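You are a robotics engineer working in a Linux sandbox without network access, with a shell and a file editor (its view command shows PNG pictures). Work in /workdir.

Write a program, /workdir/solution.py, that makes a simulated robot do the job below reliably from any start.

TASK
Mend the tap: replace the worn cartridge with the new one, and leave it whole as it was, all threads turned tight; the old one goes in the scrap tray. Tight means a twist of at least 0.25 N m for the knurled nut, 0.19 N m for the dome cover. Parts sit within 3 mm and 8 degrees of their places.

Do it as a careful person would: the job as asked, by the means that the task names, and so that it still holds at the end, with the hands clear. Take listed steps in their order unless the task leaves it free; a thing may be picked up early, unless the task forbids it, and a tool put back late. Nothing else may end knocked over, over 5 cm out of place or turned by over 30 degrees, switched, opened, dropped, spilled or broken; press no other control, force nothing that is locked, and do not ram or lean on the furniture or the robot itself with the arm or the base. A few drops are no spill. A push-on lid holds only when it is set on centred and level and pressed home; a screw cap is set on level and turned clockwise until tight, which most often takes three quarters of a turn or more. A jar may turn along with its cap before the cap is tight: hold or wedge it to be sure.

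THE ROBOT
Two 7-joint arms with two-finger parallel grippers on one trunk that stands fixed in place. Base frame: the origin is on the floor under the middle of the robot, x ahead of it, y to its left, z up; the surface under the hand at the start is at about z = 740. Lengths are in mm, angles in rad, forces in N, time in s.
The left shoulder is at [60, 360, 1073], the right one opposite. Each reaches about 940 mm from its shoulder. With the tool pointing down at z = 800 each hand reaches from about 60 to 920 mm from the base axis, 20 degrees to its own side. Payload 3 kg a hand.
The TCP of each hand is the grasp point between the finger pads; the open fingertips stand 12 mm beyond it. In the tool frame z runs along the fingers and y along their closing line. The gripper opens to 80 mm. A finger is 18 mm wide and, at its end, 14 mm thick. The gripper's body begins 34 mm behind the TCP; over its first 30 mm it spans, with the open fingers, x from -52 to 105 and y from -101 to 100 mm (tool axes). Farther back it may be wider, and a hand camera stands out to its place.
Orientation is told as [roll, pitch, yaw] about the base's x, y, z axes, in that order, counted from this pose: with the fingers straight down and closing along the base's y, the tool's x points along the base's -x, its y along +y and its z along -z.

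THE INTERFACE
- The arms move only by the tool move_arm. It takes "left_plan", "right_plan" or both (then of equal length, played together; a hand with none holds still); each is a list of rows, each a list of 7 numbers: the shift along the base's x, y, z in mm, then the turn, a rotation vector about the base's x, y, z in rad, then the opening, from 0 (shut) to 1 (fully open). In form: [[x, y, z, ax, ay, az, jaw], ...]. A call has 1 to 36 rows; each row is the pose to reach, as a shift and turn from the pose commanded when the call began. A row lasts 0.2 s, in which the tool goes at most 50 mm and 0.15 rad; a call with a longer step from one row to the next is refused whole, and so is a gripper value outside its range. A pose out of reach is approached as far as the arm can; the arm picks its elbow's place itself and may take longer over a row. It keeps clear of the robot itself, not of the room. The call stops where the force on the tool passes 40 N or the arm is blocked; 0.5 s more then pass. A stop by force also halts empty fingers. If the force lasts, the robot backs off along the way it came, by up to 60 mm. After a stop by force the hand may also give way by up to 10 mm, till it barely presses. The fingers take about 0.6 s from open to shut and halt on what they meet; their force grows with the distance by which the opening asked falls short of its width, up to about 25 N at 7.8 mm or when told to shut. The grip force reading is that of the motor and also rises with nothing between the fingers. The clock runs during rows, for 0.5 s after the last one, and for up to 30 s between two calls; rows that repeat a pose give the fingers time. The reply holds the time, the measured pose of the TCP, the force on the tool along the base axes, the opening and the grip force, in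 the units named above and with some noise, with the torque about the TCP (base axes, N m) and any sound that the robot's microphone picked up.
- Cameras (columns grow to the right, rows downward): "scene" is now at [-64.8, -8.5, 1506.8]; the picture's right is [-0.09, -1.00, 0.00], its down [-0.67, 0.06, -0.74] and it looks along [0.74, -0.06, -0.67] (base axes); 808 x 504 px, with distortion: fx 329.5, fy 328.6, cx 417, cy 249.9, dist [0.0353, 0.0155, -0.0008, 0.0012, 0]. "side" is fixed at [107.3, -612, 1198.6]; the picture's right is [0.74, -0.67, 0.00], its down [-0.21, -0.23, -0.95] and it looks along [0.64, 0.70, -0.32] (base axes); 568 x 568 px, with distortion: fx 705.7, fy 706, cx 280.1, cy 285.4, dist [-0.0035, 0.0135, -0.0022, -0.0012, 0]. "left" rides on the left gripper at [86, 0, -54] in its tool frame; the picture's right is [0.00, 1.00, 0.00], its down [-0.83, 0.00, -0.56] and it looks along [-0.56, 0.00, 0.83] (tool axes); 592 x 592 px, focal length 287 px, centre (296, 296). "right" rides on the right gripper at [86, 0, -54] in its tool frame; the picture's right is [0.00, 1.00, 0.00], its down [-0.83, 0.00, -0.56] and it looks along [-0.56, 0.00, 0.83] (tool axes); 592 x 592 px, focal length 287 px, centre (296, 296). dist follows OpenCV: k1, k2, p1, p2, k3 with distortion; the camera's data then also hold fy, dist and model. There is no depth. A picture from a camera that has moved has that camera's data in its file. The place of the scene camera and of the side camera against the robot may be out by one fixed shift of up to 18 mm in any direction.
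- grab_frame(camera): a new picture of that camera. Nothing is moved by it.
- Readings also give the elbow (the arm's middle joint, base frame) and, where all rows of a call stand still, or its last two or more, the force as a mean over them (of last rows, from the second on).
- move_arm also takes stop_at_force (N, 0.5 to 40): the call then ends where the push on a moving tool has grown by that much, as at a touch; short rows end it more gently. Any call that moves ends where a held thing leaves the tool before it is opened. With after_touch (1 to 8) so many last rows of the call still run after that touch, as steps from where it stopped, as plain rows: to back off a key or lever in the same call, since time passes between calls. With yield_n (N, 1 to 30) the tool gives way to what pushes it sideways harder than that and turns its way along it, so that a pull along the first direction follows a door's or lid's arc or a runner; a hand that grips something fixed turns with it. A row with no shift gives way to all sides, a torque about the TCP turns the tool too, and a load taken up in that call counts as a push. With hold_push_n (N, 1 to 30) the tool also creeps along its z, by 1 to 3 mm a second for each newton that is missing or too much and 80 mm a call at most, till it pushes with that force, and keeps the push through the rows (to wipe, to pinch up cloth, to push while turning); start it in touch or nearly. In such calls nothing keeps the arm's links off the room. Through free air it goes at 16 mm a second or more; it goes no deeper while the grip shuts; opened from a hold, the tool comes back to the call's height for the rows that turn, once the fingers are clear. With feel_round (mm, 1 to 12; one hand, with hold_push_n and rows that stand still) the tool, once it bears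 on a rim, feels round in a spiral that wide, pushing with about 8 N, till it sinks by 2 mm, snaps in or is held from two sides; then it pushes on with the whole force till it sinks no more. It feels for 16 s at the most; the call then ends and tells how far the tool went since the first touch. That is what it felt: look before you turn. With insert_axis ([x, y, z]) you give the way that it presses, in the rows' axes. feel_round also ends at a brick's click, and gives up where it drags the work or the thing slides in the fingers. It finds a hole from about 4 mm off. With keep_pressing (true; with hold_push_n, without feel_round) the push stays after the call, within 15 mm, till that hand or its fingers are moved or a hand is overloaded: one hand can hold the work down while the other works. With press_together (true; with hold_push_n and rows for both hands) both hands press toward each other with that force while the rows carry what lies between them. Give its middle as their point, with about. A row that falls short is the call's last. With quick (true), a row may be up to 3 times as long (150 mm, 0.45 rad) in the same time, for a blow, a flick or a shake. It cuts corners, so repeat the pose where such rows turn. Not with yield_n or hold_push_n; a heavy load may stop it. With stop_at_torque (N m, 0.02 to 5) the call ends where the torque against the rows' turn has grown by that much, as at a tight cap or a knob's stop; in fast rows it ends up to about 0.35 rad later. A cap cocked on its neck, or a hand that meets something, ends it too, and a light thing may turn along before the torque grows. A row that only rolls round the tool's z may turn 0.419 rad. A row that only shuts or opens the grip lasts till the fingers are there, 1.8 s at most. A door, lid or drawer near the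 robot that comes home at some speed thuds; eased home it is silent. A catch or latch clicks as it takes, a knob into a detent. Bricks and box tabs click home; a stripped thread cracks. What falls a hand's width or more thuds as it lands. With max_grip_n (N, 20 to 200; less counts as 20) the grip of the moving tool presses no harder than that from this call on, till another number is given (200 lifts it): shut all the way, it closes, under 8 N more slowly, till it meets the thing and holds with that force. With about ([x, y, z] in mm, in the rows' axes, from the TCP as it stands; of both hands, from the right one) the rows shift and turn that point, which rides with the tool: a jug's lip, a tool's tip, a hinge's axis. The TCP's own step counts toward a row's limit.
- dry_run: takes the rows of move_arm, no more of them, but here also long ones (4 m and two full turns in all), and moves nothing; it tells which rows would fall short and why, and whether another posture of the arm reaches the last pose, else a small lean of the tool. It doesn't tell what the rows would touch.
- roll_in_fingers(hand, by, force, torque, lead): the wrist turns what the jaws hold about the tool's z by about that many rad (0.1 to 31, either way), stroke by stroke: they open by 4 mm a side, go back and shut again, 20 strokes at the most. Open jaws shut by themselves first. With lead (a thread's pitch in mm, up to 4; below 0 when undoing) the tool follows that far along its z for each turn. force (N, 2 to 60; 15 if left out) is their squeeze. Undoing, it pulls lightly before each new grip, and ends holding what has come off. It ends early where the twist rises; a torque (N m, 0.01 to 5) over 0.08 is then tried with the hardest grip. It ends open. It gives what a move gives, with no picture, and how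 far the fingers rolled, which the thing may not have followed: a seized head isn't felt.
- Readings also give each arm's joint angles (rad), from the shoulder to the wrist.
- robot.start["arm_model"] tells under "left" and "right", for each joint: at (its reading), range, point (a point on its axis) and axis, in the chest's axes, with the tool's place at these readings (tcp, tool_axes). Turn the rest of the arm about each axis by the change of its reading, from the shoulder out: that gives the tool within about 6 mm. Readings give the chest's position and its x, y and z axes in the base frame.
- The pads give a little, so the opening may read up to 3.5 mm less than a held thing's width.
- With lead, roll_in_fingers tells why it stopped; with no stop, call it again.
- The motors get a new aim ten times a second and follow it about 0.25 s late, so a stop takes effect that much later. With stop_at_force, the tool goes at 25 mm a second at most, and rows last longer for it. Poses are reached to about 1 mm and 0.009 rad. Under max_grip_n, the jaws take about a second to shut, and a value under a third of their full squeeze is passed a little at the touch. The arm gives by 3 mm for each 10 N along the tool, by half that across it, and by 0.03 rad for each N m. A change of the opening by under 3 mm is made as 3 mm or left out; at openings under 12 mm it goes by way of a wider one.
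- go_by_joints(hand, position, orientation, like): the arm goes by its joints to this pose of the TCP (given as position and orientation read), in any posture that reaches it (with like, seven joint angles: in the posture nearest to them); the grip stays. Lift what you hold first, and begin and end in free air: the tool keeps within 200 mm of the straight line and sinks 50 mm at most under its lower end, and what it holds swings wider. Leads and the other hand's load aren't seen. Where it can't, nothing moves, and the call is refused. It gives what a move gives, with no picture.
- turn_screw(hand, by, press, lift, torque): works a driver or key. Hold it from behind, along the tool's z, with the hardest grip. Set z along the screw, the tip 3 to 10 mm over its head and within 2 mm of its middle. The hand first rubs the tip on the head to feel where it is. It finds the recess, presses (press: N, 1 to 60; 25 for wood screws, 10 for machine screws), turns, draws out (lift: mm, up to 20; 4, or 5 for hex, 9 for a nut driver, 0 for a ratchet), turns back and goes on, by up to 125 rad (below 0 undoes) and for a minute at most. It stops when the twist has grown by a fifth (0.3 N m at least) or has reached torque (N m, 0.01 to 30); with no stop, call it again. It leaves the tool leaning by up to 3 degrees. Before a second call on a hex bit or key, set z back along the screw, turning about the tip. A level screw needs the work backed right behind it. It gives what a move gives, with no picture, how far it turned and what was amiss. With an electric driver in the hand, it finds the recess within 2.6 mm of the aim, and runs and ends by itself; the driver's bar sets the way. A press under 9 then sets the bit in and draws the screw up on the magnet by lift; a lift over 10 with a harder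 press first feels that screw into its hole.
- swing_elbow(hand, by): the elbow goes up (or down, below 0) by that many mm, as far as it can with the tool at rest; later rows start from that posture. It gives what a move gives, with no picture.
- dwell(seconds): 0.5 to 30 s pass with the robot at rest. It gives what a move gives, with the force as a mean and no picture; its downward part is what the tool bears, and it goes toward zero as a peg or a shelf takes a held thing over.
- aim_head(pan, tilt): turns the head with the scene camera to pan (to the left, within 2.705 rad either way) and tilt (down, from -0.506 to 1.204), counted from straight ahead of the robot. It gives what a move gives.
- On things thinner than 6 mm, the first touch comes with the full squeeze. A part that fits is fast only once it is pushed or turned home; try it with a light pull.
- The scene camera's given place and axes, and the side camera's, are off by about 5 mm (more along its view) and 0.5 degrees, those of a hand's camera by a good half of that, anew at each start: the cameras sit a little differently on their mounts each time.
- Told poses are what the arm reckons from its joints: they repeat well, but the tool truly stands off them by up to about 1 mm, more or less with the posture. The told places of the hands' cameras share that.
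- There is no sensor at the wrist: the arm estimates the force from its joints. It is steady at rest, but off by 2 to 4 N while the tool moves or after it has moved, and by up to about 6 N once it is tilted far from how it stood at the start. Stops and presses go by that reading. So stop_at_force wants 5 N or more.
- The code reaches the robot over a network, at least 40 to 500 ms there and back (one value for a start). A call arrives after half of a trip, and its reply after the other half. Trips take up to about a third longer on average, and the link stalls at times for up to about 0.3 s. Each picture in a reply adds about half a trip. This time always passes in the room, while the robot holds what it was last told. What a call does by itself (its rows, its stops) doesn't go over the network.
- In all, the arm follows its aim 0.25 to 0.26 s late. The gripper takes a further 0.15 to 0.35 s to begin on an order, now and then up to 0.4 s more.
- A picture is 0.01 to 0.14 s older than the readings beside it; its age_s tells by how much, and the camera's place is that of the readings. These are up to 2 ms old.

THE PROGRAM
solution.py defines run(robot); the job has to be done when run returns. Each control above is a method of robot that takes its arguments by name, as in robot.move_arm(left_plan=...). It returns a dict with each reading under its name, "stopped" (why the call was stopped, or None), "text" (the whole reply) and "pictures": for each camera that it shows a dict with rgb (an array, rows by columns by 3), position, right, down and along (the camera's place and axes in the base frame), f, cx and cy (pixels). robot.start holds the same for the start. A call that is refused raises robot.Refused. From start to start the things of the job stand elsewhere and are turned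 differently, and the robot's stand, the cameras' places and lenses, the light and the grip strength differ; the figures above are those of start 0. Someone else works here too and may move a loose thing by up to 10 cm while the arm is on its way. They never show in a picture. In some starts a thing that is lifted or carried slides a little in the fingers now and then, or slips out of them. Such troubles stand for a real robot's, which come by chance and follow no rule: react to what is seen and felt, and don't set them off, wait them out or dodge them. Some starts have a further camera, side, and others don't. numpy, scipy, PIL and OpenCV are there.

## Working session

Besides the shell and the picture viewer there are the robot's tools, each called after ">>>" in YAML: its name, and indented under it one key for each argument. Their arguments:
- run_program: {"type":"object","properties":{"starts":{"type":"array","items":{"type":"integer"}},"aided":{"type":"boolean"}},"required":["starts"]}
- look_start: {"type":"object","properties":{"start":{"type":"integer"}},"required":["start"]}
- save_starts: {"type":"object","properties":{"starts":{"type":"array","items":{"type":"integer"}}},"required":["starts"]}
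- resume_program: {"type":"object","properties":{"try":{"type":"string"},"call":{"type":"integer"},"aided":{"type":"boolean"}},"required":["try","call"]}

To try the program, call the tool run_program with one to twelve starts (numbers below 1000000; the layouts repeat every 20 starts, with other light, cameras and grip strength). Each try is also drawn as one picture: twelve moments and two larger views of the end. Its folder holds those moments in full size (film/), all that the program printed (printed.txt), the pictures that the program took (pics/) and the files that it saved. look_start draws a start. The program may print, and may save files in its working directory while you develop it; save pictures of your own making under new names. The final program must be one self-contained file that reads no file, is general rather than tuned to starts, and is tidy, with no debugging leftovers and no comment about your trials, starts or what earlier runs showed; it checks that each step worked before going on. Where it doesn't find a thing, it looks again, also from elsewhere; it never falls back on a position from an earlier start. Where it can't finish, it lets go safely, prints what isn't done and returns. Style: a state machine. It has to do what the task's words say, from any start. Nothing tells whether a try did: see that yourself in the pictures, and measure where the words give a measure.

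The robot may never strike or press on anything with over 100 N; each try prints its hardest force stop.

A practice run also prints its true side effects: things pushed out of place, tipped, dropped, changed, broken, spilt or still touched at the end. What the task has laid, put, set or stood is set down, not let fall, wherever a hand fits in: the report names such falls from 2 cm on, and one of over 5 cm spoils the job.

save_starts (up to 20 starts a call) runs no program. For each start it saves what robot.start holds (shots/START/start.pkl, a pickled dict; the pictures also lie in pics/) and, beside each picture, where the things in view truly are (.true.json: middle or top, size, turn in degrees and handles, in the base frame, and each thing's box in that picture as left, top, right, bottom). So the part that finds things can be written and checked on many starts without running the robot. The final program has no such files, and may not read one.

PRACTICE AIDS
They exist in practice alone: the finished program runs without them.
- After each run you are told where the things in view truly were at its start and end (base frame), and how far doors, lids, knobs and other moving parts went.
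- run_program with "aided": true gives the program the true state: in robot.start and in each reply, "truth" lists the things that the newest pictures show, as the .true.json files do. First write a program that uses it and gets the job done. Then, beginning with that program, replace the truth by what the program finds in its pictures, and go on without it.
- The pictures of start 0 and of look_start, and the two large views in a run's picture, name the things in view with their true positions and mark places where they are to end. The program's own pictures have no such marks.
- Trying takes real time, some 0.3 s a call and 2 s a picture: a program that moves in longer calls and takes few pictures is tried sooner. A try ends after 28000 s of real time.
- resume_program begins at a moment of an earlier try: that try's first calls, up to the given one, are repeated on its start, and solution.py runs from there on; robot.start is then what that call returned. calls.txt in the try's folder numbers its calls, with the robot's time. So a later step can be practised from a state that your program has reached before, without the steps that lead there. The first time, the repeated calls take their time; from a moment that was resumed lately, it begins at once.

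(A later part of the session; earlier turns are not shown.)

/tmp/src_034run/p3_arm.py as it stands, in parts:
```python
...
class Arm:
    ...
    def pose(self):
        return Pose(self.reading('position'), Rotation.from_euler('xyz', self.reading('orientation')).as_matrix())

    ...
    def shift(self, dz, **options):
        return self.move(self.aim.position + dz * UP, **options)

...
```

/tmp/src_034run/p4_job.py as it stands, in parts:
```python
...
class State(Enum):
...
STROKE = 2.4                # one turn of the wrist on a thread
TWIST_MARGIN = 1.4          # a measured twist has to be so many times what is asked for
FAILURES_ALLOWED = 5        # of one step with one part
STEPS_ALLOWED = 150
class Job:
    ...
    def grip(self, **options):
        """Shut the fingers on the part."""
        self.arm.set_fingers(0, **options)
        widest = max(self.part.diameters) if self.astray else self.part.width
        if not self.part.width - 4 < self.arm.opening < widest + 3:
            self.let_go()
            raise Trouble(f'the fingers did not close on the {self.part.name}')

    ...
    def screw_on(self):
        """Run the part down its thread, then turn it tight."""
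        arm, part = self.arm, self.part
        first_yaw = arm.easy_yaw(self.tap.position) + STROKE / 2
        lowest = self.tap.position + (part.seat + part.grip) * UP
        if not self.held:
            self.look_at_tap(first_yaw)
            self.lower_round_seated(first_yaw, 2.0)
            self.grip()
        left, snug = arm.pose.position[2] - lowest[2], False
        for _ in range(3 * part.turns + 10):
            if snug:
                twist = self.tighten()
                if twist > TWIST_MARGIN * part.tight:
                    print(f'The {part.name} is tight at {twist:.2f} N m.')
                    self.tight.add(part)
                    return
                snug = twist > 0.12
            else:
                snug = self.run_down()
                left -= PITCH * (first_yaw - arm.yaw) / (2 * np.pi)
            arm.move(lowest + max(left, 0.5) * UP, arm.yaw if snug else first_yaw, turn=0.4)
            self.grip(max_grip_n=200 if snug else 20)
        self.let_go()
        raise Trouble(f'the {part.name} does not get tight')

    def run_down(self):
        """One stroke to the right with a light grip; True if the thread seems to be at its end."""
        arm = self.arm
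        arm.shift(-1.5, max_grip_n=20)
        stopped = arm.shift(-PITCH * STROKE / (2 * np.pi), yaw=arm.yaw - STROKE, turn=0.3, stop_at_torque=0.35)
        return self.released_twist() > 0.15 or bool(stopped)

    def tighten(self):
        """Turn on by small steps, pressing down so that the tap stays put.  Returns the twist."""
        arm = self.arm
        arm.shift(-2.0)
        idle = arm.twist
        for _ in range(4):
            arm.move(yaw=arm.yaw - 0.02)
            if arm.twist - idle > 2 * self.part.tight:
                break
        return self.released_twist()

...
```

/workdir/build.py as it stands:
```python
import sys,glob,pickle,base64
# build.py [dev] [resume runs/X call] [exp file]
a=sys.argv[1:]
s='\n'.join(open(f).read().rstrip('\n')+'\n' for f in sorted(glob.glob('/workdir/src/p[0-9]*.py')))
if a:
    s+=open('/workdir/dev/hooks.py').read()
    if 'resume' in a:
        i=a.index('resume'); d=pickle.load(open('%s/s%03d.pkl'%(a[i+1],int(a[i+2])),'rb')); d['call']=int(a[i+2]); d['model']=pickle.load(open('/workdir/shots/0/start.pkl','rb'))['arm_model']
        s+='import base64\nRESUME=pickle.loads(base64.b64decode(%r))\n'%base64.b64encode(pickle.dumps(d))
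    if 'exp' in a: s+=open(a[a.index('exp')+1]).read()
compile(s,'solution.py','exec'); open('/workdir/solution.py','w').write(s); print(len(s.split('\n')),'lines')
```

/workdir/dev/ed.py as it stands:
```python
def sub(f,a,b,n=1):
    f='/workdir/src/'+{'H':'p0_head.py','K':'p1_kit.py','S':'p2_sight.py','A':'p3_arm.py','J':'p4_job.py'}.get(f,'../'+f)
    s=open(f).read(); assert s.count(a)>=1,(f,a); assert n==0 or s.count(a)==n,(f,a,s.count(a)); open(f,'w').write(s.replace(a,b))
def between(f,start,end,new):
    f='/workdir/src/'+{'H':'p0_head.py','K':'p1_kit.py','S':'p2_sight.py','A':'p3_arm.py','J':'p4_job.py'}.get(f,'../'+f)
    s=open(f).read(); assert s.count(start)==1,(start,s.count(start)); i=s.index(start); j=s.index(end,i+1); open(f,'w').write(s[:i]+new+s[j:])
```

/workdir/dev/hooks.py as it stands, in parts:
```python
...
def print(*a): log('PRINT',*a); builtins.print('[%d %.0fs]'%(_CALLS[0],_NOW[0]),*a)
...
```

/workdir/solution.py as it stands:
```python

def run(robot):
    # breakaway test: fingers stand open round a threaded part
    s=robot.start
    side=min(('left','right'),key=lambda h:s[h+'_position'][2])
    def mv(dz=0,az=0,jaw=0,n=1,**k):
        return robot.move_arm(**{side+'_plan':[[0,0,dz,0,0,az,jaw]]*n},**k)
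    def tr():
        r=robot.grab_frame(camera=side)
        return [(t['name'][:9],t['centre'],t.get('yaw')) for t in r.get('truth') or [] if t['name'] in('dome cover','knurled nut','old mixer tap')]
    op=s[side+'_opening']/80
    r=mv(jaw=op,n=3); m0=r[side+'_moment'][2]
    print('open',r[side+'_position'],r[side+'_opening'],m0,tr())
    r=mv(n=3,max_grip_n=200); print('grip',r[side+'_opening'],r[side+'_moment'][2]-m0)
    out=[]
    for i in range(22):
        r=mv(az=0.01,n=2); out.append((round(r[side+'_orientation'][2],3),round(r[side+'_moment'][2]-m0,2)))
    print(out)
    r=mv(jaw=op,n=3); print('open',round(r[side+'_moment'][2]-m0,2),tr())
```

>>> resume_program:
  try: "034_start51"
  call: 87
  aided: true

```text
start 51: the program ran to its end; ended at 160 s after 27 calls; force stops 0; side effects: none; picture: runs/036_start51/film.png
truly, at the start (base frame, mm): new cartridge middle [610.0, 30.0, 788.0], turned -74.0 degrees; dome cover middle [590.0, 195.0, 869.0], turned -90.0 degrees; mixer lever middle [551.0, 195.0, 902.0], turned -90.0 degrees; scrap top [495.0, -70.0, 756.0], turned 76.0 degrees; scrap tray middle [495.0, -70.0, 766.0], turned 76.0 degrees; grey work shorts middle [799.0, -79.0, 773.0], its own corners (two of the hem, then the upper outer ends) [[753.0, -69.0, 741.0], [762.0, -198.0, 741.0], [866.0, -197.0, 746.0], [892.0, -49.0, 742.0]], the middle of its top edge [819.0, -155.0, 741.0], 18% lying open; old mixer tap middle [526.0, 195.0, 810.0], turned -90.0 degrees; folded work shorts middle [552.0, -436.0, 764.0], turned -89.0 degrees; tap kit board middle [520.0, 195.0, 746.0], turned -90.0 degrees; folded work shorts middle [534.0, -450.0, 748.0], turned -91.0 degrees
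truly, at the end (base frame, mm): new cartridge middle [610.0, 30.0, 788.0], turned -74.0 degrees; knurled nut middle [590.0, 195.0, 865.0], turned -90.0 degrees; dome cover middle [590.0, 195.0, 869.0], turned -80.0 degrees; mixer lever middle [559.0, 390.0, 769.0], turned 50.0 degrees; worn cartridge middle [589.0, 195.0, 866.0], turned -90.0 degrees; scrap top [495.0, -70.0, 756.0], turned 76.0 degrees; old mixer tap middle [526.0, 195.0, 810.0], turned -90.0 degrees; tap kit board middle [520.0, 195.0, 746.0], turned -90.0 degrees; tap leaflet middle [852.0, 273.0, 873.0], turned -88.0 degrees; scrap tray middle [495.0, -70.0, 766.0], turned 76.0 degrees; grey work shorts middle [799.0, -79.0, 773.0], its own corners (two of the hem, then the upper outer ends) [[753.0, -69.0, 741.0], [762.0, -198.0, 741.0], [866.0, -197.0, 746.0], [892.0, -49.0, 742.0]], the middle of its top edge [819.0, -155.0, 741.0], 18% lying open; folded work shorts middle [552.0, -436.0, 764.0], turned -89.0 degrees; folded work shorts middle [534.0, -450.0, 748.0], turned -91.0 degrees
open [590.7, 197.2, 871.6] 71.4 0.07 [('knurled n', [590.0, 195.0, 865.0], -90.0), ('dome cove', [590.0, 195.0, 869.0], -90.0), ('old mixer', [526.0, 195.0, 810.0], -90.0)]
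grip 54.2 -0.010000000000000009
[(-2.28, -0.28), (-2.273, -0.33), (-2.267, -0.36), (-2.255, -0.28), (-2.243, -0.29), (-2.236, -0.31), (-2.223, -0.28), (-2.212, -0.25), (-2.204, -0.31), (-2.192, -0.28), (-2.185, -0.33), (-2.173, -0.33), (-2.166, -0.32), (-2.154, -0.21), (-2.147, -0.24), (-2.134, -0.25), (-2.126, -0.27), (-2.112, -0.24), (-2.103, -0.28), (-2.094, -0.24), (-2.081, -0.25), (-2.07, -0.14)]
open 0.06 [('knurled n', [590.0, 195.0, 865.0], -90.0), ('dome cove', [590.0, 195.0, 869.0], -80.0), ('old mixer', [526.0, 195.0, 810.0], -90.0)]
```

```bash
cd /workdir; cat > dev/x9.py <<'E'

def run(robot):
    s=robot.start
    side=min(('left','right'),key=lambda h:s[h+'_position'][2])
    def mv(dz=0,az=0,jaw=0,n=1,**k):
        r=robot.move_arm(**{side+'_plan':[[0,0,dz,0,0,az,jaw]]*n},**k)
        if 'heard' in r['text']: print([l for l in r['text'].split('\n') if 'heard' in l])
        return r
    def tr():
        r=robot.grab_frame(camera=side)
        return [(t['name'][:4],t['centre'][2],t.get('yaw')) for t in r.get('truth') or [] if t['name'] in('dome cover','knurled nut','old mixer tap')]
    op=s[side+'_opening']/80
    print(tr())
    for k in range(7):
        r=mv(jaw=op,n=3); m0=r[side+'_moment'][2]
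        r=mv(n=3,max_grip_n=200); mv(dz=-2)
        out=[]
        for i in range(4):
            r=mv(az=-0.025,n=2); out.append(round(r[side+'_moment'][2]-m0,2))
        h=r[side+'_moment'][2]
        r=mv(jaw=op,n=3); print(r[side+'_orientation'][2],out,'rel %.2f'%(h-r[side+'_moment'][2]),tr()); mv(dz=2,jaw=op)
E
cp dev/x9.py solution.py; sed -n 330,336p runs/034_start51/calls.txt;  sed -n 366,372p runs/034_start41/calls.txt
```

```text
330 483.7 s move_arm
331 484.5 s move_arm
332 485.3 s move_arm
333 487.5 s move_arm
334 488.9 s move_arm
335 489.0 s dry_run
336 490.0 s move_arm
366 658.0 s move_arm
367 659.1 s move_arm
368 660.1 s move_arm
369 661.8 s move_arm
370 663.4 s move_arm
371 663.8 s dry_run
372 665.0 s move_arm
```

>>> resume_program:
  try: "034_start51"
  call: 433
  aided: true

```text
start 51: the program ran to its end; ended at 698 s after 71 calls; force stops 0; side effects: none; picture: runs/037_start51/film.png
truly, at the start (base frame, mm): new cartridge middle [610.0, 30.0, 788.0], turned -74.0 degrees; dome cover middle [590.0, 195.0, 869.0], turned -90.0 degrees; mixer lever middle [551.0, 195.0, 902.0], turned -90.0 degrees; scrap top [495.0, -70.0, 756.0], turned 76.0 degrees; scrap tray middle [495.0, -70.0, 766.0], turned 76.0 degrees; grey work shorts middle [799.0, -79.0, 773.0], its own corners (two of the hem, then the upper outer ends) [[753.0, -69.0, 741.0], [762.0, -198.0, 741.0], [866.0, -197.0, 746.0], [892.0, -49.0, 742.0]], the middle of its top edge [819.0, -155.0, 741.0], 18% lying open; old mixer tap middle [526.0, 195.0, 810.0], turned -90.0 degrees; folded work shorts middle [552.0, -436.0, 764.0], turned -89.0 degrees; tap kit board middle [520.0, 195.0, 746.0], turned -90.0 degrees; folded work shorts middle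 [534.0, -450.0, 748.0], turned -91.0 degrees
truly, at the end (base frame, mm): new cartridge middle [590.0, 197.0, 866.0], turned -93.0 degrees; knurled nut middle [591.0, 198.0, 865.0], turned -76.0 degrees; dome cover middle [591.0, 198.0, 869.0], turned 25.0 degrees; mixer lever middle [560.0, 390.0, 769.0], turned 50.0 degrees; worn cartridge middle [494.0, -67.0, 792.0], turned -141.0 degrees; scrap top [495.0, -70.0, 756.0], turned 76.0 degrees; old mixer tap middle [527.0, 200.0, 810.0], turned -92.0 degrees; tap kit board middle [520.0, 195.0, 746.0], turned -90.0 degrees; tap leaflet middle [852.0, 273.0, 873.0], turned -88.0 degrees; scrap tray middle [495.0, -70.0, 766.0], turned 76.0 degrees; grey work shorts middle [799.0, -79.0, 773.0], its own corners (two of the hem, then the upper outer ends) [[753.0, -69.0, 741.0], [762.0, -198.0, 741.0], [866.0, -197.0, 746.0], [892.0, -49.0, 742.0]], the middle of its top edge [819.0, -155.0, 741.0], 18% lying open; folded work shorts middle [552.0, -436.0, 764.0], turned -89.0 degrees; folded work shorts middle [534.0, -450.0, 748.0], turned -91.0 degrees
[('knur', 865.0, -73.0), ('dome', 869.0, 38.0), ('old ', 810.0, -89.0)]
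-0.696 [0.22, 0.23, 0.12, 0.09] rel 0.18 [('knur', 865.0, -73.0), ('dome', 869.0, 36.0), ('old ', 810.0, -89.0)]
-0.789 [0.27, 0.4, 0.36, 0.32] rel 0.35 [('knur', 865.0, -73.0), ('dome', 869.0, 31.0), ('old ', 810.0, -89.0)]
-0.869 [0.34, 0.33, 0.36, 1.06] rel 1.02 [('knur', 865.0, -73.0), ('dome', 869.0, 28.0), ('old ', 810.0, -89.0)]
-1.003 [0.8, 1.5, 1.64, 1.62] rel 1.58 [('knur', 865.0, -75.0), ('dome', 869.0, 26.0), ('old ', 810.0, -91.0)]
-1.103 [0.67, 1.57, 1.32, 1.28] rel 1.45 [('knur', 865.0, -76.0), ('dome', 869.0, 25.0), ('old ', 810.0, -92.0)]
-1.201 [0.77, 1.38, 1.32, 1.29] rel 1.20 [('knur', 865.0, -76.0), ('dome', 869.0, 25.0), ('old ', 810.0, -92.0)]
-1.267 [0.7, 1.18, 0.9, 0.89] rel 1.02 [('knur', 865.0, -76.0), ('dome', 869.0, 25.0), ('old ', 810.0, -92.0)]
```

>>> resume_program:
  try: "034_start41"
  call: 369
  aided: true

```text
start 41: the program ran to its end; ended at 753 s after 71 calls; force stops 0; side effects: none; picture: runs/038_start41/film.png
truly, at the start (base frame, mm): new cartridge middle [721.0, -97.0, 788.0], turned -50.0 degrees; dome cover middle [690.0, 45.0, 869.0], turned -90.0 degrees; mixer lever middle [651.0, 45.0, 902.0], turned -90.0 degrees; worn cartridge middle [689.0, 45.0, 866.0], turned -90.0 degrees; scrap top [670.0, -285.0, 756.0], turned -90.0 degrees; scrap tray middle [670.0, -285.0, 766.0], turned -90.0 degrees; old mixer tap middle [626.0, 45.0, 810.0], turned -90.0 degrees; tap kit board middle [620.0, 45.0, 746.0], turned -90.0 degrees
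truly, at the end (base frame, mm): new cartridge middle [688.0, 48.0, 866.0], turned -89.0 degrees; knurled nut middle [689.0, 48.0, 865.0], turned -83.0 degrees; dome cover middle [631.0, 225.0, 764.0], turned -72.0 degrees; mixer lever middle [532.0, 186.0, 769.0], turned 4.0 degrees; worn cartridge middle [669.0, -286.0, 792.0], turned -100.0 degrees; scrap top [670.0, -285.0, 756.0], turned -90.0 degrees; old mixer tap middle [625.0, 47.0, 810.0], turned -89.0 degrees; tap kit board middle [620.0, 45.0, 746.0], turned -90.0 degrees; tap leaflet middle [913.0, 196.0, 873.0], turned -88.0 degrees; scrap tray middle [670.0, -285.0, 766.0], turned -90.0 degrees; grey work shorts middle [899.0, -229.0, 773.0], its own corners (two of the hem, then the upper outer ends) [[853.0, -219.0, 741.0], [862.0, -348.0, 741.0], [966.0, -348.0, 746.0], [992.0, -199.0, 742.0]], the middle of its top edge [919.0, -305.0, 741.0], 18% lying open; folded work shorts middle [652.0, -586.0, 764.0], turned -89.0 degrees; folded work shorts middle [634.0, -601.0, 748.0], turned -91.0 degrees
[('knur', 865.0, -75.0), ('dome', 764.0, -72.0), ('old ', 810.0, -89.0)]
-2.625 [0.39, 0.29, 0.3, 0.16] rel 0.12 [('knur', 865.0, -76.0), ('dome', 764.0, -72.0), ('old ', 810.0, -89.0)]
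-2.724 [0.09, 0.17, 0.43, 0.45] rel 0.46 [('knur', 865.0, -77.0), ('dome', 764.0, -72.0), ('old ', 810.0, -89.0)]
-2.805 [0.61, 0.37, 0.46, 0.44] rel 0.45 [('knur', 865.0, -81.0), ('dome', 764.0, -72.0), ('old ', 810.0, -89.0)]
-2.904 [0.77, 0.84, 0.85, 0.7] rel 0.61 [('knur', 865.0, -82.0), ('dome', 764.0, -72.0), ('old ', 810.0, -89.0)]
-3.021 [0.65, 0.61, 0.58, 0.56] rel 0.54 [('knur', 865.0, -82.0), ('dome', 764.0, -72.0), ('old ', 810.0, -89.0)]
-3.117 [0.37, 0.16, 0.21, 0.13] rel 0.30 [('knur', 865.0, -83.0), ('dome', 764.0, -72.0), ('old ', 810.0, -89.0)]
3.058 [0.27, 0.18, 0.32, 0.55] rel 0.58 [('knur', 865.0, -83.0), ('dome', 764.0, -72.0), ('old ', 810.0, -89.0)]
```

```bash
cd /workdir; python - <<'E'
exec(open('/tmp/ed.py').read())
sub('J',"""TWIST_MARGIN = 1.4          # a measured twist has to be so many times what is asked for
""","""TWIST_MARGIN = 1.4          # a measured twist counts from so many times what is asked for
END_TWIST = 0.6             # is only met at the very end of a thread, N m
""")
between('J',"        left, snug = arm.pose.position[2] - lowest[2], False\n","            else:\n                snug = self.run_down()",
"""        left, snug, enough = arm.pose.position[2] - lowest[2], False, []
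        for _ in range(3 * part.turns + 20):
            if snug:
                twist = self.tighten()
                if twist > TWIST_MARGIN * part.tight:
                    enough.append(twist)
                if twist > END_TWIST or len(enough) == 6:   # weak fingers may slide before that twist
                    print(f'The {part.name} is tight at {max(enough):.2f} N m.')
                    self.tight.add(part)
                    return
                snug = twist > 0.12 or bool(enough)
""")
sub('J',"if arm.twist - idle > 2 * self.part.tight:","if arm.twist - idle > END_TWIST:")
E
grep -n "def screw_on" -A48 src/p4_job.py; cat dev/ed.py; grep -H "STATE FASTEN" runs/028_start{0,5,6,11,15,17,18,19}/log.txt | grep -v "cartridge\|lever"
```

```text
981:    def screw_on(self):
982-        """Run the part down its thread, then turn it tight."""
983-        arm, part = self.arm, self.part
984-        first_yaw = arm.easy_yaw(self.tap.position) + STROKE / 2
985-        lowest = self.tap.position + (part.seat + part.grip) * UP
986-        if not self.held:
987-            self.look_at_tap(first_yaw)
988-            self.lower_round_seated(first_yaw, 2.0)
989-            self.grip()
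990-        left, snug, enough = arm.pose.position[2] - lowest[2], False, []
991-        for _ in range(3 * part.turns + 20):
992-            if snug:
993-                twist = self.tighten()
994-                if twist > TWIST_MARGIN * part.tight:
995-                    enough.append(twist)
996-                if twist > END_TWIST or len(enough) == 6:   # weak fingers may slide before that twist
997-                    print(f'The {part.name} is tight at {max(enough):.2f} N m.')
998-                    self.tight.add(part)
999-                    return
1000-                snug = twist > 0.12 or bool(enough)
1001-            else:
1002-                snug = self.run_down()
1003-                left -= PITCH * (first_yaw - arm.yaw) / (2 * np.pi)
1004-            arm.move(lowest + max(left, 0.5) * UP, arm.yaw if snug else first_yaw, turn=0.4)
1005-            self.grip(max_grip_n=200 if snug else 20)
1006-        self.let_go()
1007-        raise Trouble(f'the {part.name} does not get tight')
1008-
1009-    def run_down(self):
1010-        """One stroke to the right with a light grip; True if the thread seems to be at its end."""
1011-        arm = self.arm
1012-        arm.shift(-1.5, max_grip_n=20)
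1013-        stopped = arm.shift(-PITCH * STROKE / (2 * np.pi), yaw=arm.yaw - STROKE, turn=0.3, stop_at_torque=0.35)
1014-        return self.released_twist() > 0.15 or bool(stopped)
1015-
1016-    def tighten(self):
1017-        """Turn on by small steps, pressing down so that the tap stays put.  Returns the twist."""
1018-        arm = self.arm
1019-        arm.shift(-2.0)
1020-        idle = arm.twist
1021-        for _ in range(4):
1022-            arm.move(yaw=arm.yaw - 0.02)
1023-            if arm.twist - idle > END_TWIST:
1024-                break
1025-        return self.released_twist()
1026-
1027-    def press_home(self):
1028-        """Press the lever on to the stem with the shut fingertips; True if it is heard to snap."""
1029-        arm = self.arm
def sub(f,a,b,n=1):
    f='/workdir/src/'+{'H':'p0_head.py','K':'p1_kit.py','S':'p2_sight.py','A':'p3_arm.py','J':'p4_job.py'}.get(f,'../'+f)
    s=open(f).read(); assert s.count(a)>=1,(f,a); assert n==0 or s.count(a)==n,(f,a,s.count(a)); open(f,'w').write(s.replace(a,b))
def between(f,start,end,new):
    f='/workdir/src/'+{'H':'p0_head.py','K':'p1_kit.py','S':'p2_sight.py','A':'p3_arm.py','J':'p4_job.py'}.get(f,'../'+f)
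    s=open(f).read(); assert s.count(start)==1,(start,s.count(start)); i=s.index(start); j=s.index(end,i+1); open(f,'w').write(s[:i]+new+s[j:])
runs/028_start0/log.txt: 444  882.4 STATE FASTEN knurled nut left
runs/028_start0/log.txt: 518 1024.9 STATE FASTEN dome cover left
runs/028_start5/log.txt: 475  748.3 STATE FASTEN knurled nut left
runs/028_start5/log.txt: 571  881.7 STATE FASTEN dome cover left
runs/028_start6/log.txt: 320  446.0 STATE FASTEN knurled nut left
runs/028_start6/log.txt: 390  553.6 STATE FASTEN dome cover left
runs/028_start11/log.txt: 352  588.9 STATE FASTEN knurled nut left
runs/028_start11/log.txt: 425  718.4 STATE FASTEN dome cover left
runs/028_start15/log.txt: 426  622.7 STATE FASTEN knurled nut left
runs/028_start15/log.txt: 499  739.5 STATE FASTEN dome cover left
runs/028_start17/log.txt: 320  493.0 STATE FASTEN knurled nut left
runs/028_start17/log.txt: 391  609.4 STATE FASTEN dome cover left
runs/028_start18/log.txt:1589 3609.5 STATE FASTEN knurled nut left
runs/028_start18/log.txt:1659 3727.8 STATE FASTEN dome cover left
runs/028_start19/log.txt: 325  513.0 STATE FASTEN knurled nut left
runs/028_start19/log.txt: 434  674.0 STATE FASTEN dome cover left
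```

```bash
cd /workdir; cat > dev/x10.py <<'E'

_so=Job.screw_on
def _probe(job):
    arm=job.arm
    def tr():
        r=job.robot.grab_frame(camera=arm.side)
        return [(t['name'][:4],t.get('yaw')) for t in r.get('truth') or [] if t['name'] in(job.part.name,'old mixer tap')]
    print('before',tr())
    _so(job)
    print('after',tr())
    for k in range(3):
        arm.shift(2.0); job.grip(max_grip_n=200); t=job.tighten(); print('more %.2f'%t,tr())
Job.screw_on=_probe
_ch=Job.choose
Job.choose=lambda s: State.END if DOME in s.fastened else _ch(s)
E
python build.py dev resume runs/028_start6 320 exp dev/x10.py
```

```text
2153 lines
```

>>> resume_program:
  try: "028_start6"
  call: 320
  aided: true

```text
start 6: the program ran to its end; ended at 735 s after 236 calls; force stops 0; side effects: none; picture: runs/039_start6/film.png
truly, at the start (base frame, mm): new cartridge middle [434.0, 36.0, 788.0], turned -102.0 degrees; dome cover middle [590.0, 245.0, 869.0], turned -90.0 degrees; mixer lever middle [551.0, 245.0, 902.0], turned -90.0 degrees; scrap top [570.0, 43.0, 756.0], turned -46.0 degrees; old mixer tap middle [526.0, 245.0, 810.0], turned -90.0 degrees; scrap tray middle [570.0, 43.0, 766.0], turned -46.0 degrees; tap kit board middle [520.0, 245.0, 746.0], turned -90.0 degrees
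truly, at the end (base frame, mm): new cartridge middle [591.0, 246.0, 866.0], turned -90.0 degrees; knurled nut middle [593.0, 245.0, 865.0], turned -68.0 degrees; dome cover middle [593.0, 245.0, 869.0], turned 13.0 degrees; mixer lever middle [542.0, 439.0, 769.0], turned 50.0 degrees; worn cartridge middle [569.0, 44.0, 792.0], turned -113.0 degrees; scrap top [570.0, 43.0, 756.0], turned -46.0 degrees; old mixer tap middle [529.0, 245.0, 810.0], turned -90.0 degrees; tap kit board middle [520.0, 245.0, 746.0], turned -90.0 degrees; scrap tray middle [570.0, 43.0, 766.0], turned -46.0 degrees; tap leaflet middle [818.0, 376.0, 873.0], turned -92.0 degrees; grey work shorts middle [799.0, -29.0, 773.0], its own corners (two of the hem, then the upper outer ends) [[753.0, -19.0, 741.0], [762.0, -148.0, 741.0], [866.0, -147.0, 746.0], [892.0, 1.0, 742.0]], the middle of its top edge [819.0, -105.0, 741.0], 18% lying open; folded work shorts middle [552.0, -386.0, 764.0], turned -89.0 degrees; folded work shorts middle [534.0, -400.0, 748.0], turned -91.0 degrees
[321 0s] before [('knur', -57.0), ('old ', -90.0)]
[398 550s] The knurled nut is tight at 0.79 N m.
[399 550s] after [('knur', -67.0), ('old ', -90.0)]
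[408 558s] more 0.62 [('knur', -68.0), ('old ', -90.0)]
[417 567s] more 0.53 [('knur', -68.0), ('old ', -90.0)]
[426 576s] more 0.38 [('knur', -68.0), ('old ', -90.0)]
[456 618s] before [('dome', 14.0), ('old ', -90.0)]
[530 711s] The dome cover is tight at 0.71 N m.
[531 711s] after [('dome', 13.0), ('old ', -90.0)]
[538 718s] more 1.01 [('dome', 13.0), ('old ', -90.0)]
[545 725s] more 0.87 [('dome', 13.0), ('old ', -90.0)]
[552 732s] more 0.74 [('dome', 13.0), ('old ', -90.0)]
[556 734s] Not done: the lever is not fast in its place.
```

```bash
cd /workdir; grep "TWIST \|PRINT" runs/039_start6/log.txt | cut -c1-120; python build.py dev resume runs/028_start17 320 exp dev/x10.py
```

```text
 321    0.0 PRINT before [('knur', -57.0), ('old ', -90.0)]
 324  451.6 TWIST -0.01
 329  459.9 TWIST -0.01
 334  467.9 TWIST 0.06
 339  476.8 TWIST -0.02
 344  485.1 TWIST 0.03
 349  494.0 TWIST 0.01
 354  502.1 TWIST 0.00
 359  509.6 TWIST 0.21
 367  518.2 TWIST 0.44
 375  526.0 TWIST 0.36
 383  534.2 TWIST 0.16
 390  541.7 TWIST 0.53
 398  550.4 TWIST 0.79
 398  550.4 PRINT The knurled nut is tight at 0.79 N m.
 399  550.4 PRINT after [('knur', -67.0), ('old ', -90.0)]
 407  558.5 TWIST 0.62
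 408  558.5 PRINT more 0.62 [('knur', -68.0), ('old ', -90.0)]
 416  567.0 TWIST 0.53
 417  567.0 PRINT more 0.53 [('knur', -68.0), ('old ', -90.0)]
 425  575.5 TWIST 0.38
 426  575.5 PRINT more 0.38 [('knur', -68.0), ('old ', -90.0)]
 456  617.5 PRINT before [('dome', 14.0), ('old ', -90.0)]
 459  622.9 TWIST 0.02
 464  631.2 TWIST -0.02
 469  639.8 TWIST 0.04
 474  647.7 TWIST 0.03
 479  656.3 TWIST -0.02
 484  662.8 TWIST -0.01
 492  671.2 TWIST 0.32
 500  679.4 TWIST 0.35
 508  687.8 TWIST 0.34
 516  695.8 TWIST 0.35
 524  704.0 TWIST 0.23
 530  710.9 TWIST 0.71
 530  710.9 PRINT The dome cover is tight at 0.71 N m.
 531  710.9 PRINT after [('dome', 13.0), ('old ', -90.0)]
 537  717.9 TWIST 1.01
 538  717.9 PRINT more 1.01 [('dome', 13.0), ('old ', -90.0)]
 544  724.8 TWIST 0.87
 545  724.8 PRINT more 0.87 [('dome', 13.0), ('old ', -90.0)]
 551  731.8 TWIST 0.74
 552  731.8 PRINT more 0.74 [('dome', 13.0), ('old ', -90.0)]
 556  734.4 PRINT Not done: the lever is not fast in its place.
2153 lines
```

>>> resume_program:
  try: "028_start17"
  call: 320
  aided: true

```text
start 17: the program ran to its end; ended at 752 s after 194 calls; force stops 0; side effects: none; picture: runs/040_start17/film.png
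truly, at the start (base frame, mm): new cartridge middle [520.0, 21.0, 788.0], turned -136.0 degrees; dome cover middle [690.0, 245.0, 869.0], turned -90.0 degrees; mixer lever middle [651.0, 245.0, 902.0], turned -90.0 degrees; scrap top [658.0, 29.0, 756.0], turned 79.0 degrees; scrap tray middle [658.0, 29.0, 766.0], turned 79.0 degrees; old mixer tap middle [626.0, 245.0, 810.0], turned -90.0 degrees; tap kit board middle [620.0, 245.0, 746.0], turned -90.0 degrees; grey work shorts middle [899.0, -29.0, 773.0], its own corners (two of the hem, then the upper outer ends) [[853.0, -19.0, 741.0], [862.0, -148.0, 741.0], [966.0, -147.0, 746.0], [992.0, 1.0, 742.0]], the middle of its top edge [919.0, -105.0, 741.0], 18% lying open
truly, at the end (base frame, mm): new cartridge middle [687.0, 247.0, 866.0], turned -91.0 degrees; knurled nut middle [689.0, 247.0, 865.0], turned -38.0 degrees; dome cover middle [689.0, 247.0, 869.0], turned 150.0 degrees; mixer lever middle [534.0, 379.0, 769.0], turned -2.0 degrees; worn cartridge middle [655.0, 32.0, 792.0], turned -148.0 degrees; scrap top [657.0, 29.0, 756.0], turned 79.0 degrees; old mixer tap middle [625.0, 247.0, 810.0], turned -90.0 degrees; tap kit board middle [619.0, 245.0, 746.0], turned -90.0 degrees; tap leaflet middle [925.0, 303.0, 873.0], turned -93.0 degrees; scrap tray middle [657.0, 29.0, 766.0], turned 79.0 degrees; grey work shorts middle [899.0, -29.0, 773.0], its own corners (two of the hem, then the upper outer ends) [[853.0, -19.0, 741.0], [862.0, -148.0, 741.0], [966.0, -147.0, 746.0], [992.0, 1.0, 742.0]], the middle of its top edge [919.0, -105.0, 741.0], 18% lying open; folded work shorts middle [652.0, -386.0, 764.0], turned -89.0 degrees; folded work shorts middle [634.0, -400.0, 748.0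], turned -91.0 degrees
[321 0s] before [('knur', -27.0), ('old ', -90.0)]
[365 567s] The knurled nut is tight at 0.63 N m.
[366 567s] after [('knur', -37.0), ('old ', -90.0)]
[375 576s] more 0.42 [('knur', -37.0), ('old ', -90.0)]
[384 585s] more 0.28 [('knur', -37.0), ('old ', -90.0)]
[393 594s] more 0.08 [('knur', -37.0), ('old ', -90.0)]
[420 633s] before [('dome', 152.0), ('old ', -90.0)]
[486 726s] The dome cover is tight at 1.07 N m.
[487 726s] after [('dome', 150.0), ('old ', -90.0)]
[494 733s] more 0.87 [('dome', 150.0), ('old ', -90.0)]
[501 740s] more 0.62 [('dome', 150.0), ('old ', -90.0)]
[510 749s] more 0.39 [('dome', 150.0), ('old ', -90.0)]
[514 752s] Not done: the lever is not fast in its place.
```

```bash
cd /workdir; grep "TWIST \|PRINT" runs/040_start17/log.txt | cut -c1-120
```

```text
 321    0.0 PRINT before [('knur', -27.0), ('old ', -90.0)]
 324  499.2 TWIST -0.02
 329  507.9 TWIST -0.01
 334  516.3 TWIST -0.01
 339  524.8 TWIST 0.02
 344  533.5 TWIST -0.01
 349  542.4 TWIST -0.04
 354  551.0 TWIST 0.01
 359  559.8 TWIST -0.14
 365  566.8 TWIST 0.63
 365  566.8 PRINT The knurled nut is tight at 0.63 N m.
 366  566.8 PRINT after [('knur', -37.0), ('old ', -90.0)]
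 374  576.3 TWIST 0.42
 375  576.3 PRINT more 0.42 [('knur', -37.0), ('old ', -90.0)]
 383  584.9 TWIST 0.28
 384  584.9 PRINT more 0.28 [('knur', -37.0), ('old ', -90.0)]
 392  593.7 TWIST 0.08
 393  593.7 PRINT more 0.08 [('knur', -37.0), ('old ', -90.0)]
 420  633.2 PRINT before [('dome', 152.0), ('old ', -90.0)]
 423  640.1 TWIST 0.03
 428  648.6 TWIST -0.01
 433  657.3 TWIST -0.01
 438  667.0 TWIST 0.04
 443  675.8 TWIST -0.03
 448  683.6 TWIST -0.01
 456  692.1 TWIST 0.15
 464  701.1 TWIST 0.33
 472  710.0 TWIST 0.33
 480  719.0 TWIST 0.58
 486  726.3 TWIST 1.07
 486  726.3 PRINT The dome cover is tight at 1.07 N m.
 487  726.3 PRINT after [('dome', 150.0), ('old ', -90.0)]
 493  733.1 TWIST 0.87
 494  733.1 PRINT more 0.87 [('dome', 150.0), ('old ', -90.0)]
 500  740.0 TWIST 0.62
 501  740.0 PRINT more 0.62 [('dome', 150.0), ('old ', -90.0)]
 509  748.9 TWIST 0.39
 510  748.9 PRINT more 0.39 [('dome', 150.0), ('old ', -90.0)]
 514  751.8 PRINT Not done: the lever is not fast in its place.
```

```bash
cd /workdir
ls start0/pics; python - <<'E'
from PIL import Image
im=Image.open('/workdir/runs/034_start44/film/11_844s.png'); print(im.size)
import glob
print(sorted(glob.glob('/workdir/runs/034_start44/pics/*'))[:12])
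E
cat dev/x5.py
```

```text
000_left.json
000_left.png
000_right.json
000_right.png
000_scene.json
000_scene.png
000_side.json
000_side.png
(640, 400)
['/workdir/runs/034_start44/pics/000_left.json', '/workdir/runs/034_start44/pics/000_left.png', '/workdir/runs/034_start44/pics/000_right.json', '/workdir/runs/034_start44/pics/000_right.png', '/workdir/runs/034_start44/pics/000_scene.json', '/workdir/runs/034_start44/pics/000_scene.png', '/workdir/runs/034_start44/pics/000_side.json', '/workdir/runs/034_start44/pics/000_side.png', '/workdir/runs/034_start44/pics/001_left.json', '/workdir/runs/034_start44/pics/001_left.png', '/workdir/runs/034_start44/pics/005_left.json', '/workdir/runs/034_start44/pics/005_left.png']
# fault injection: drops at random moments of carries
def _exp(job,first):
    rng=np.random.default_rng(int(abs(sum(job.robot.start['left_position']))*1000+abs(sum(job.robot.start['right_position']))*7)+SEED)
    left=Counter({p:1 for p in (LEVER,DOME,NUT,WORN,NEW) if rng.random()<RATE}); busy=[False]
    mv=Arm.move
    def move(arm,to=None,yaw=None,**o):
        if not busy[0] and job.held and arm is job.arm and to is not None and left[job.part]>0 and job.part not in job.stack and 'turn' not in o and np.linalg.norm(to-arm.aim.position)>20 and rng.random()<0.3:
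            left[job.part]-=1; busy[0]=True
            try:
                sh=rng.uniform(.3,1); p=arm.aim.position+sh*(to-arm.aim.position)
                mv(arm,p,**{k:v for k,v in o.items() if k in('step','stop_at_force')})
                tilt=np.zeros(2)
                if p[2]>job.board+195 and rng.random()<.6:
                    tilt=rng.normal(0,.35,2).clip(-.45,.45); mv(arm,lean=tilt[0],cant=tilt[1])
                mv(arm,opening=arm.opening+10,rest=2); job.robot.dwell(seconds=1) if 0 else None
                mv(arm,lean=0.,cant=0.) if tilt.any() else None
                print('INJECT',job.part.name,'at',job.tap.inward(p),'tilt',np.round(tilt,2).tolist())
            finally: busy[0]=False
            raise Slip('injected')
        return mv(arm,to,yaw,**o)
    Arm.move=move
    return first
EXPERIMENT=_exp; SEED=2; RATE=0.6
```

View /workdir/start0/pics/000_side.png

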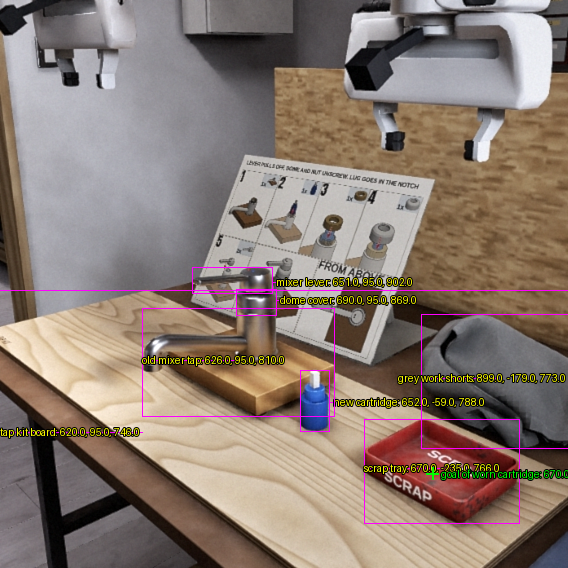

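```bash
cd /workdir; sed -i 's/SEED=2; RATE=0.6/SEED=3; RATE=0.45/' dev/x5.py; python build.py dev exp dev/x5.py
```

```text
2159 lines
```

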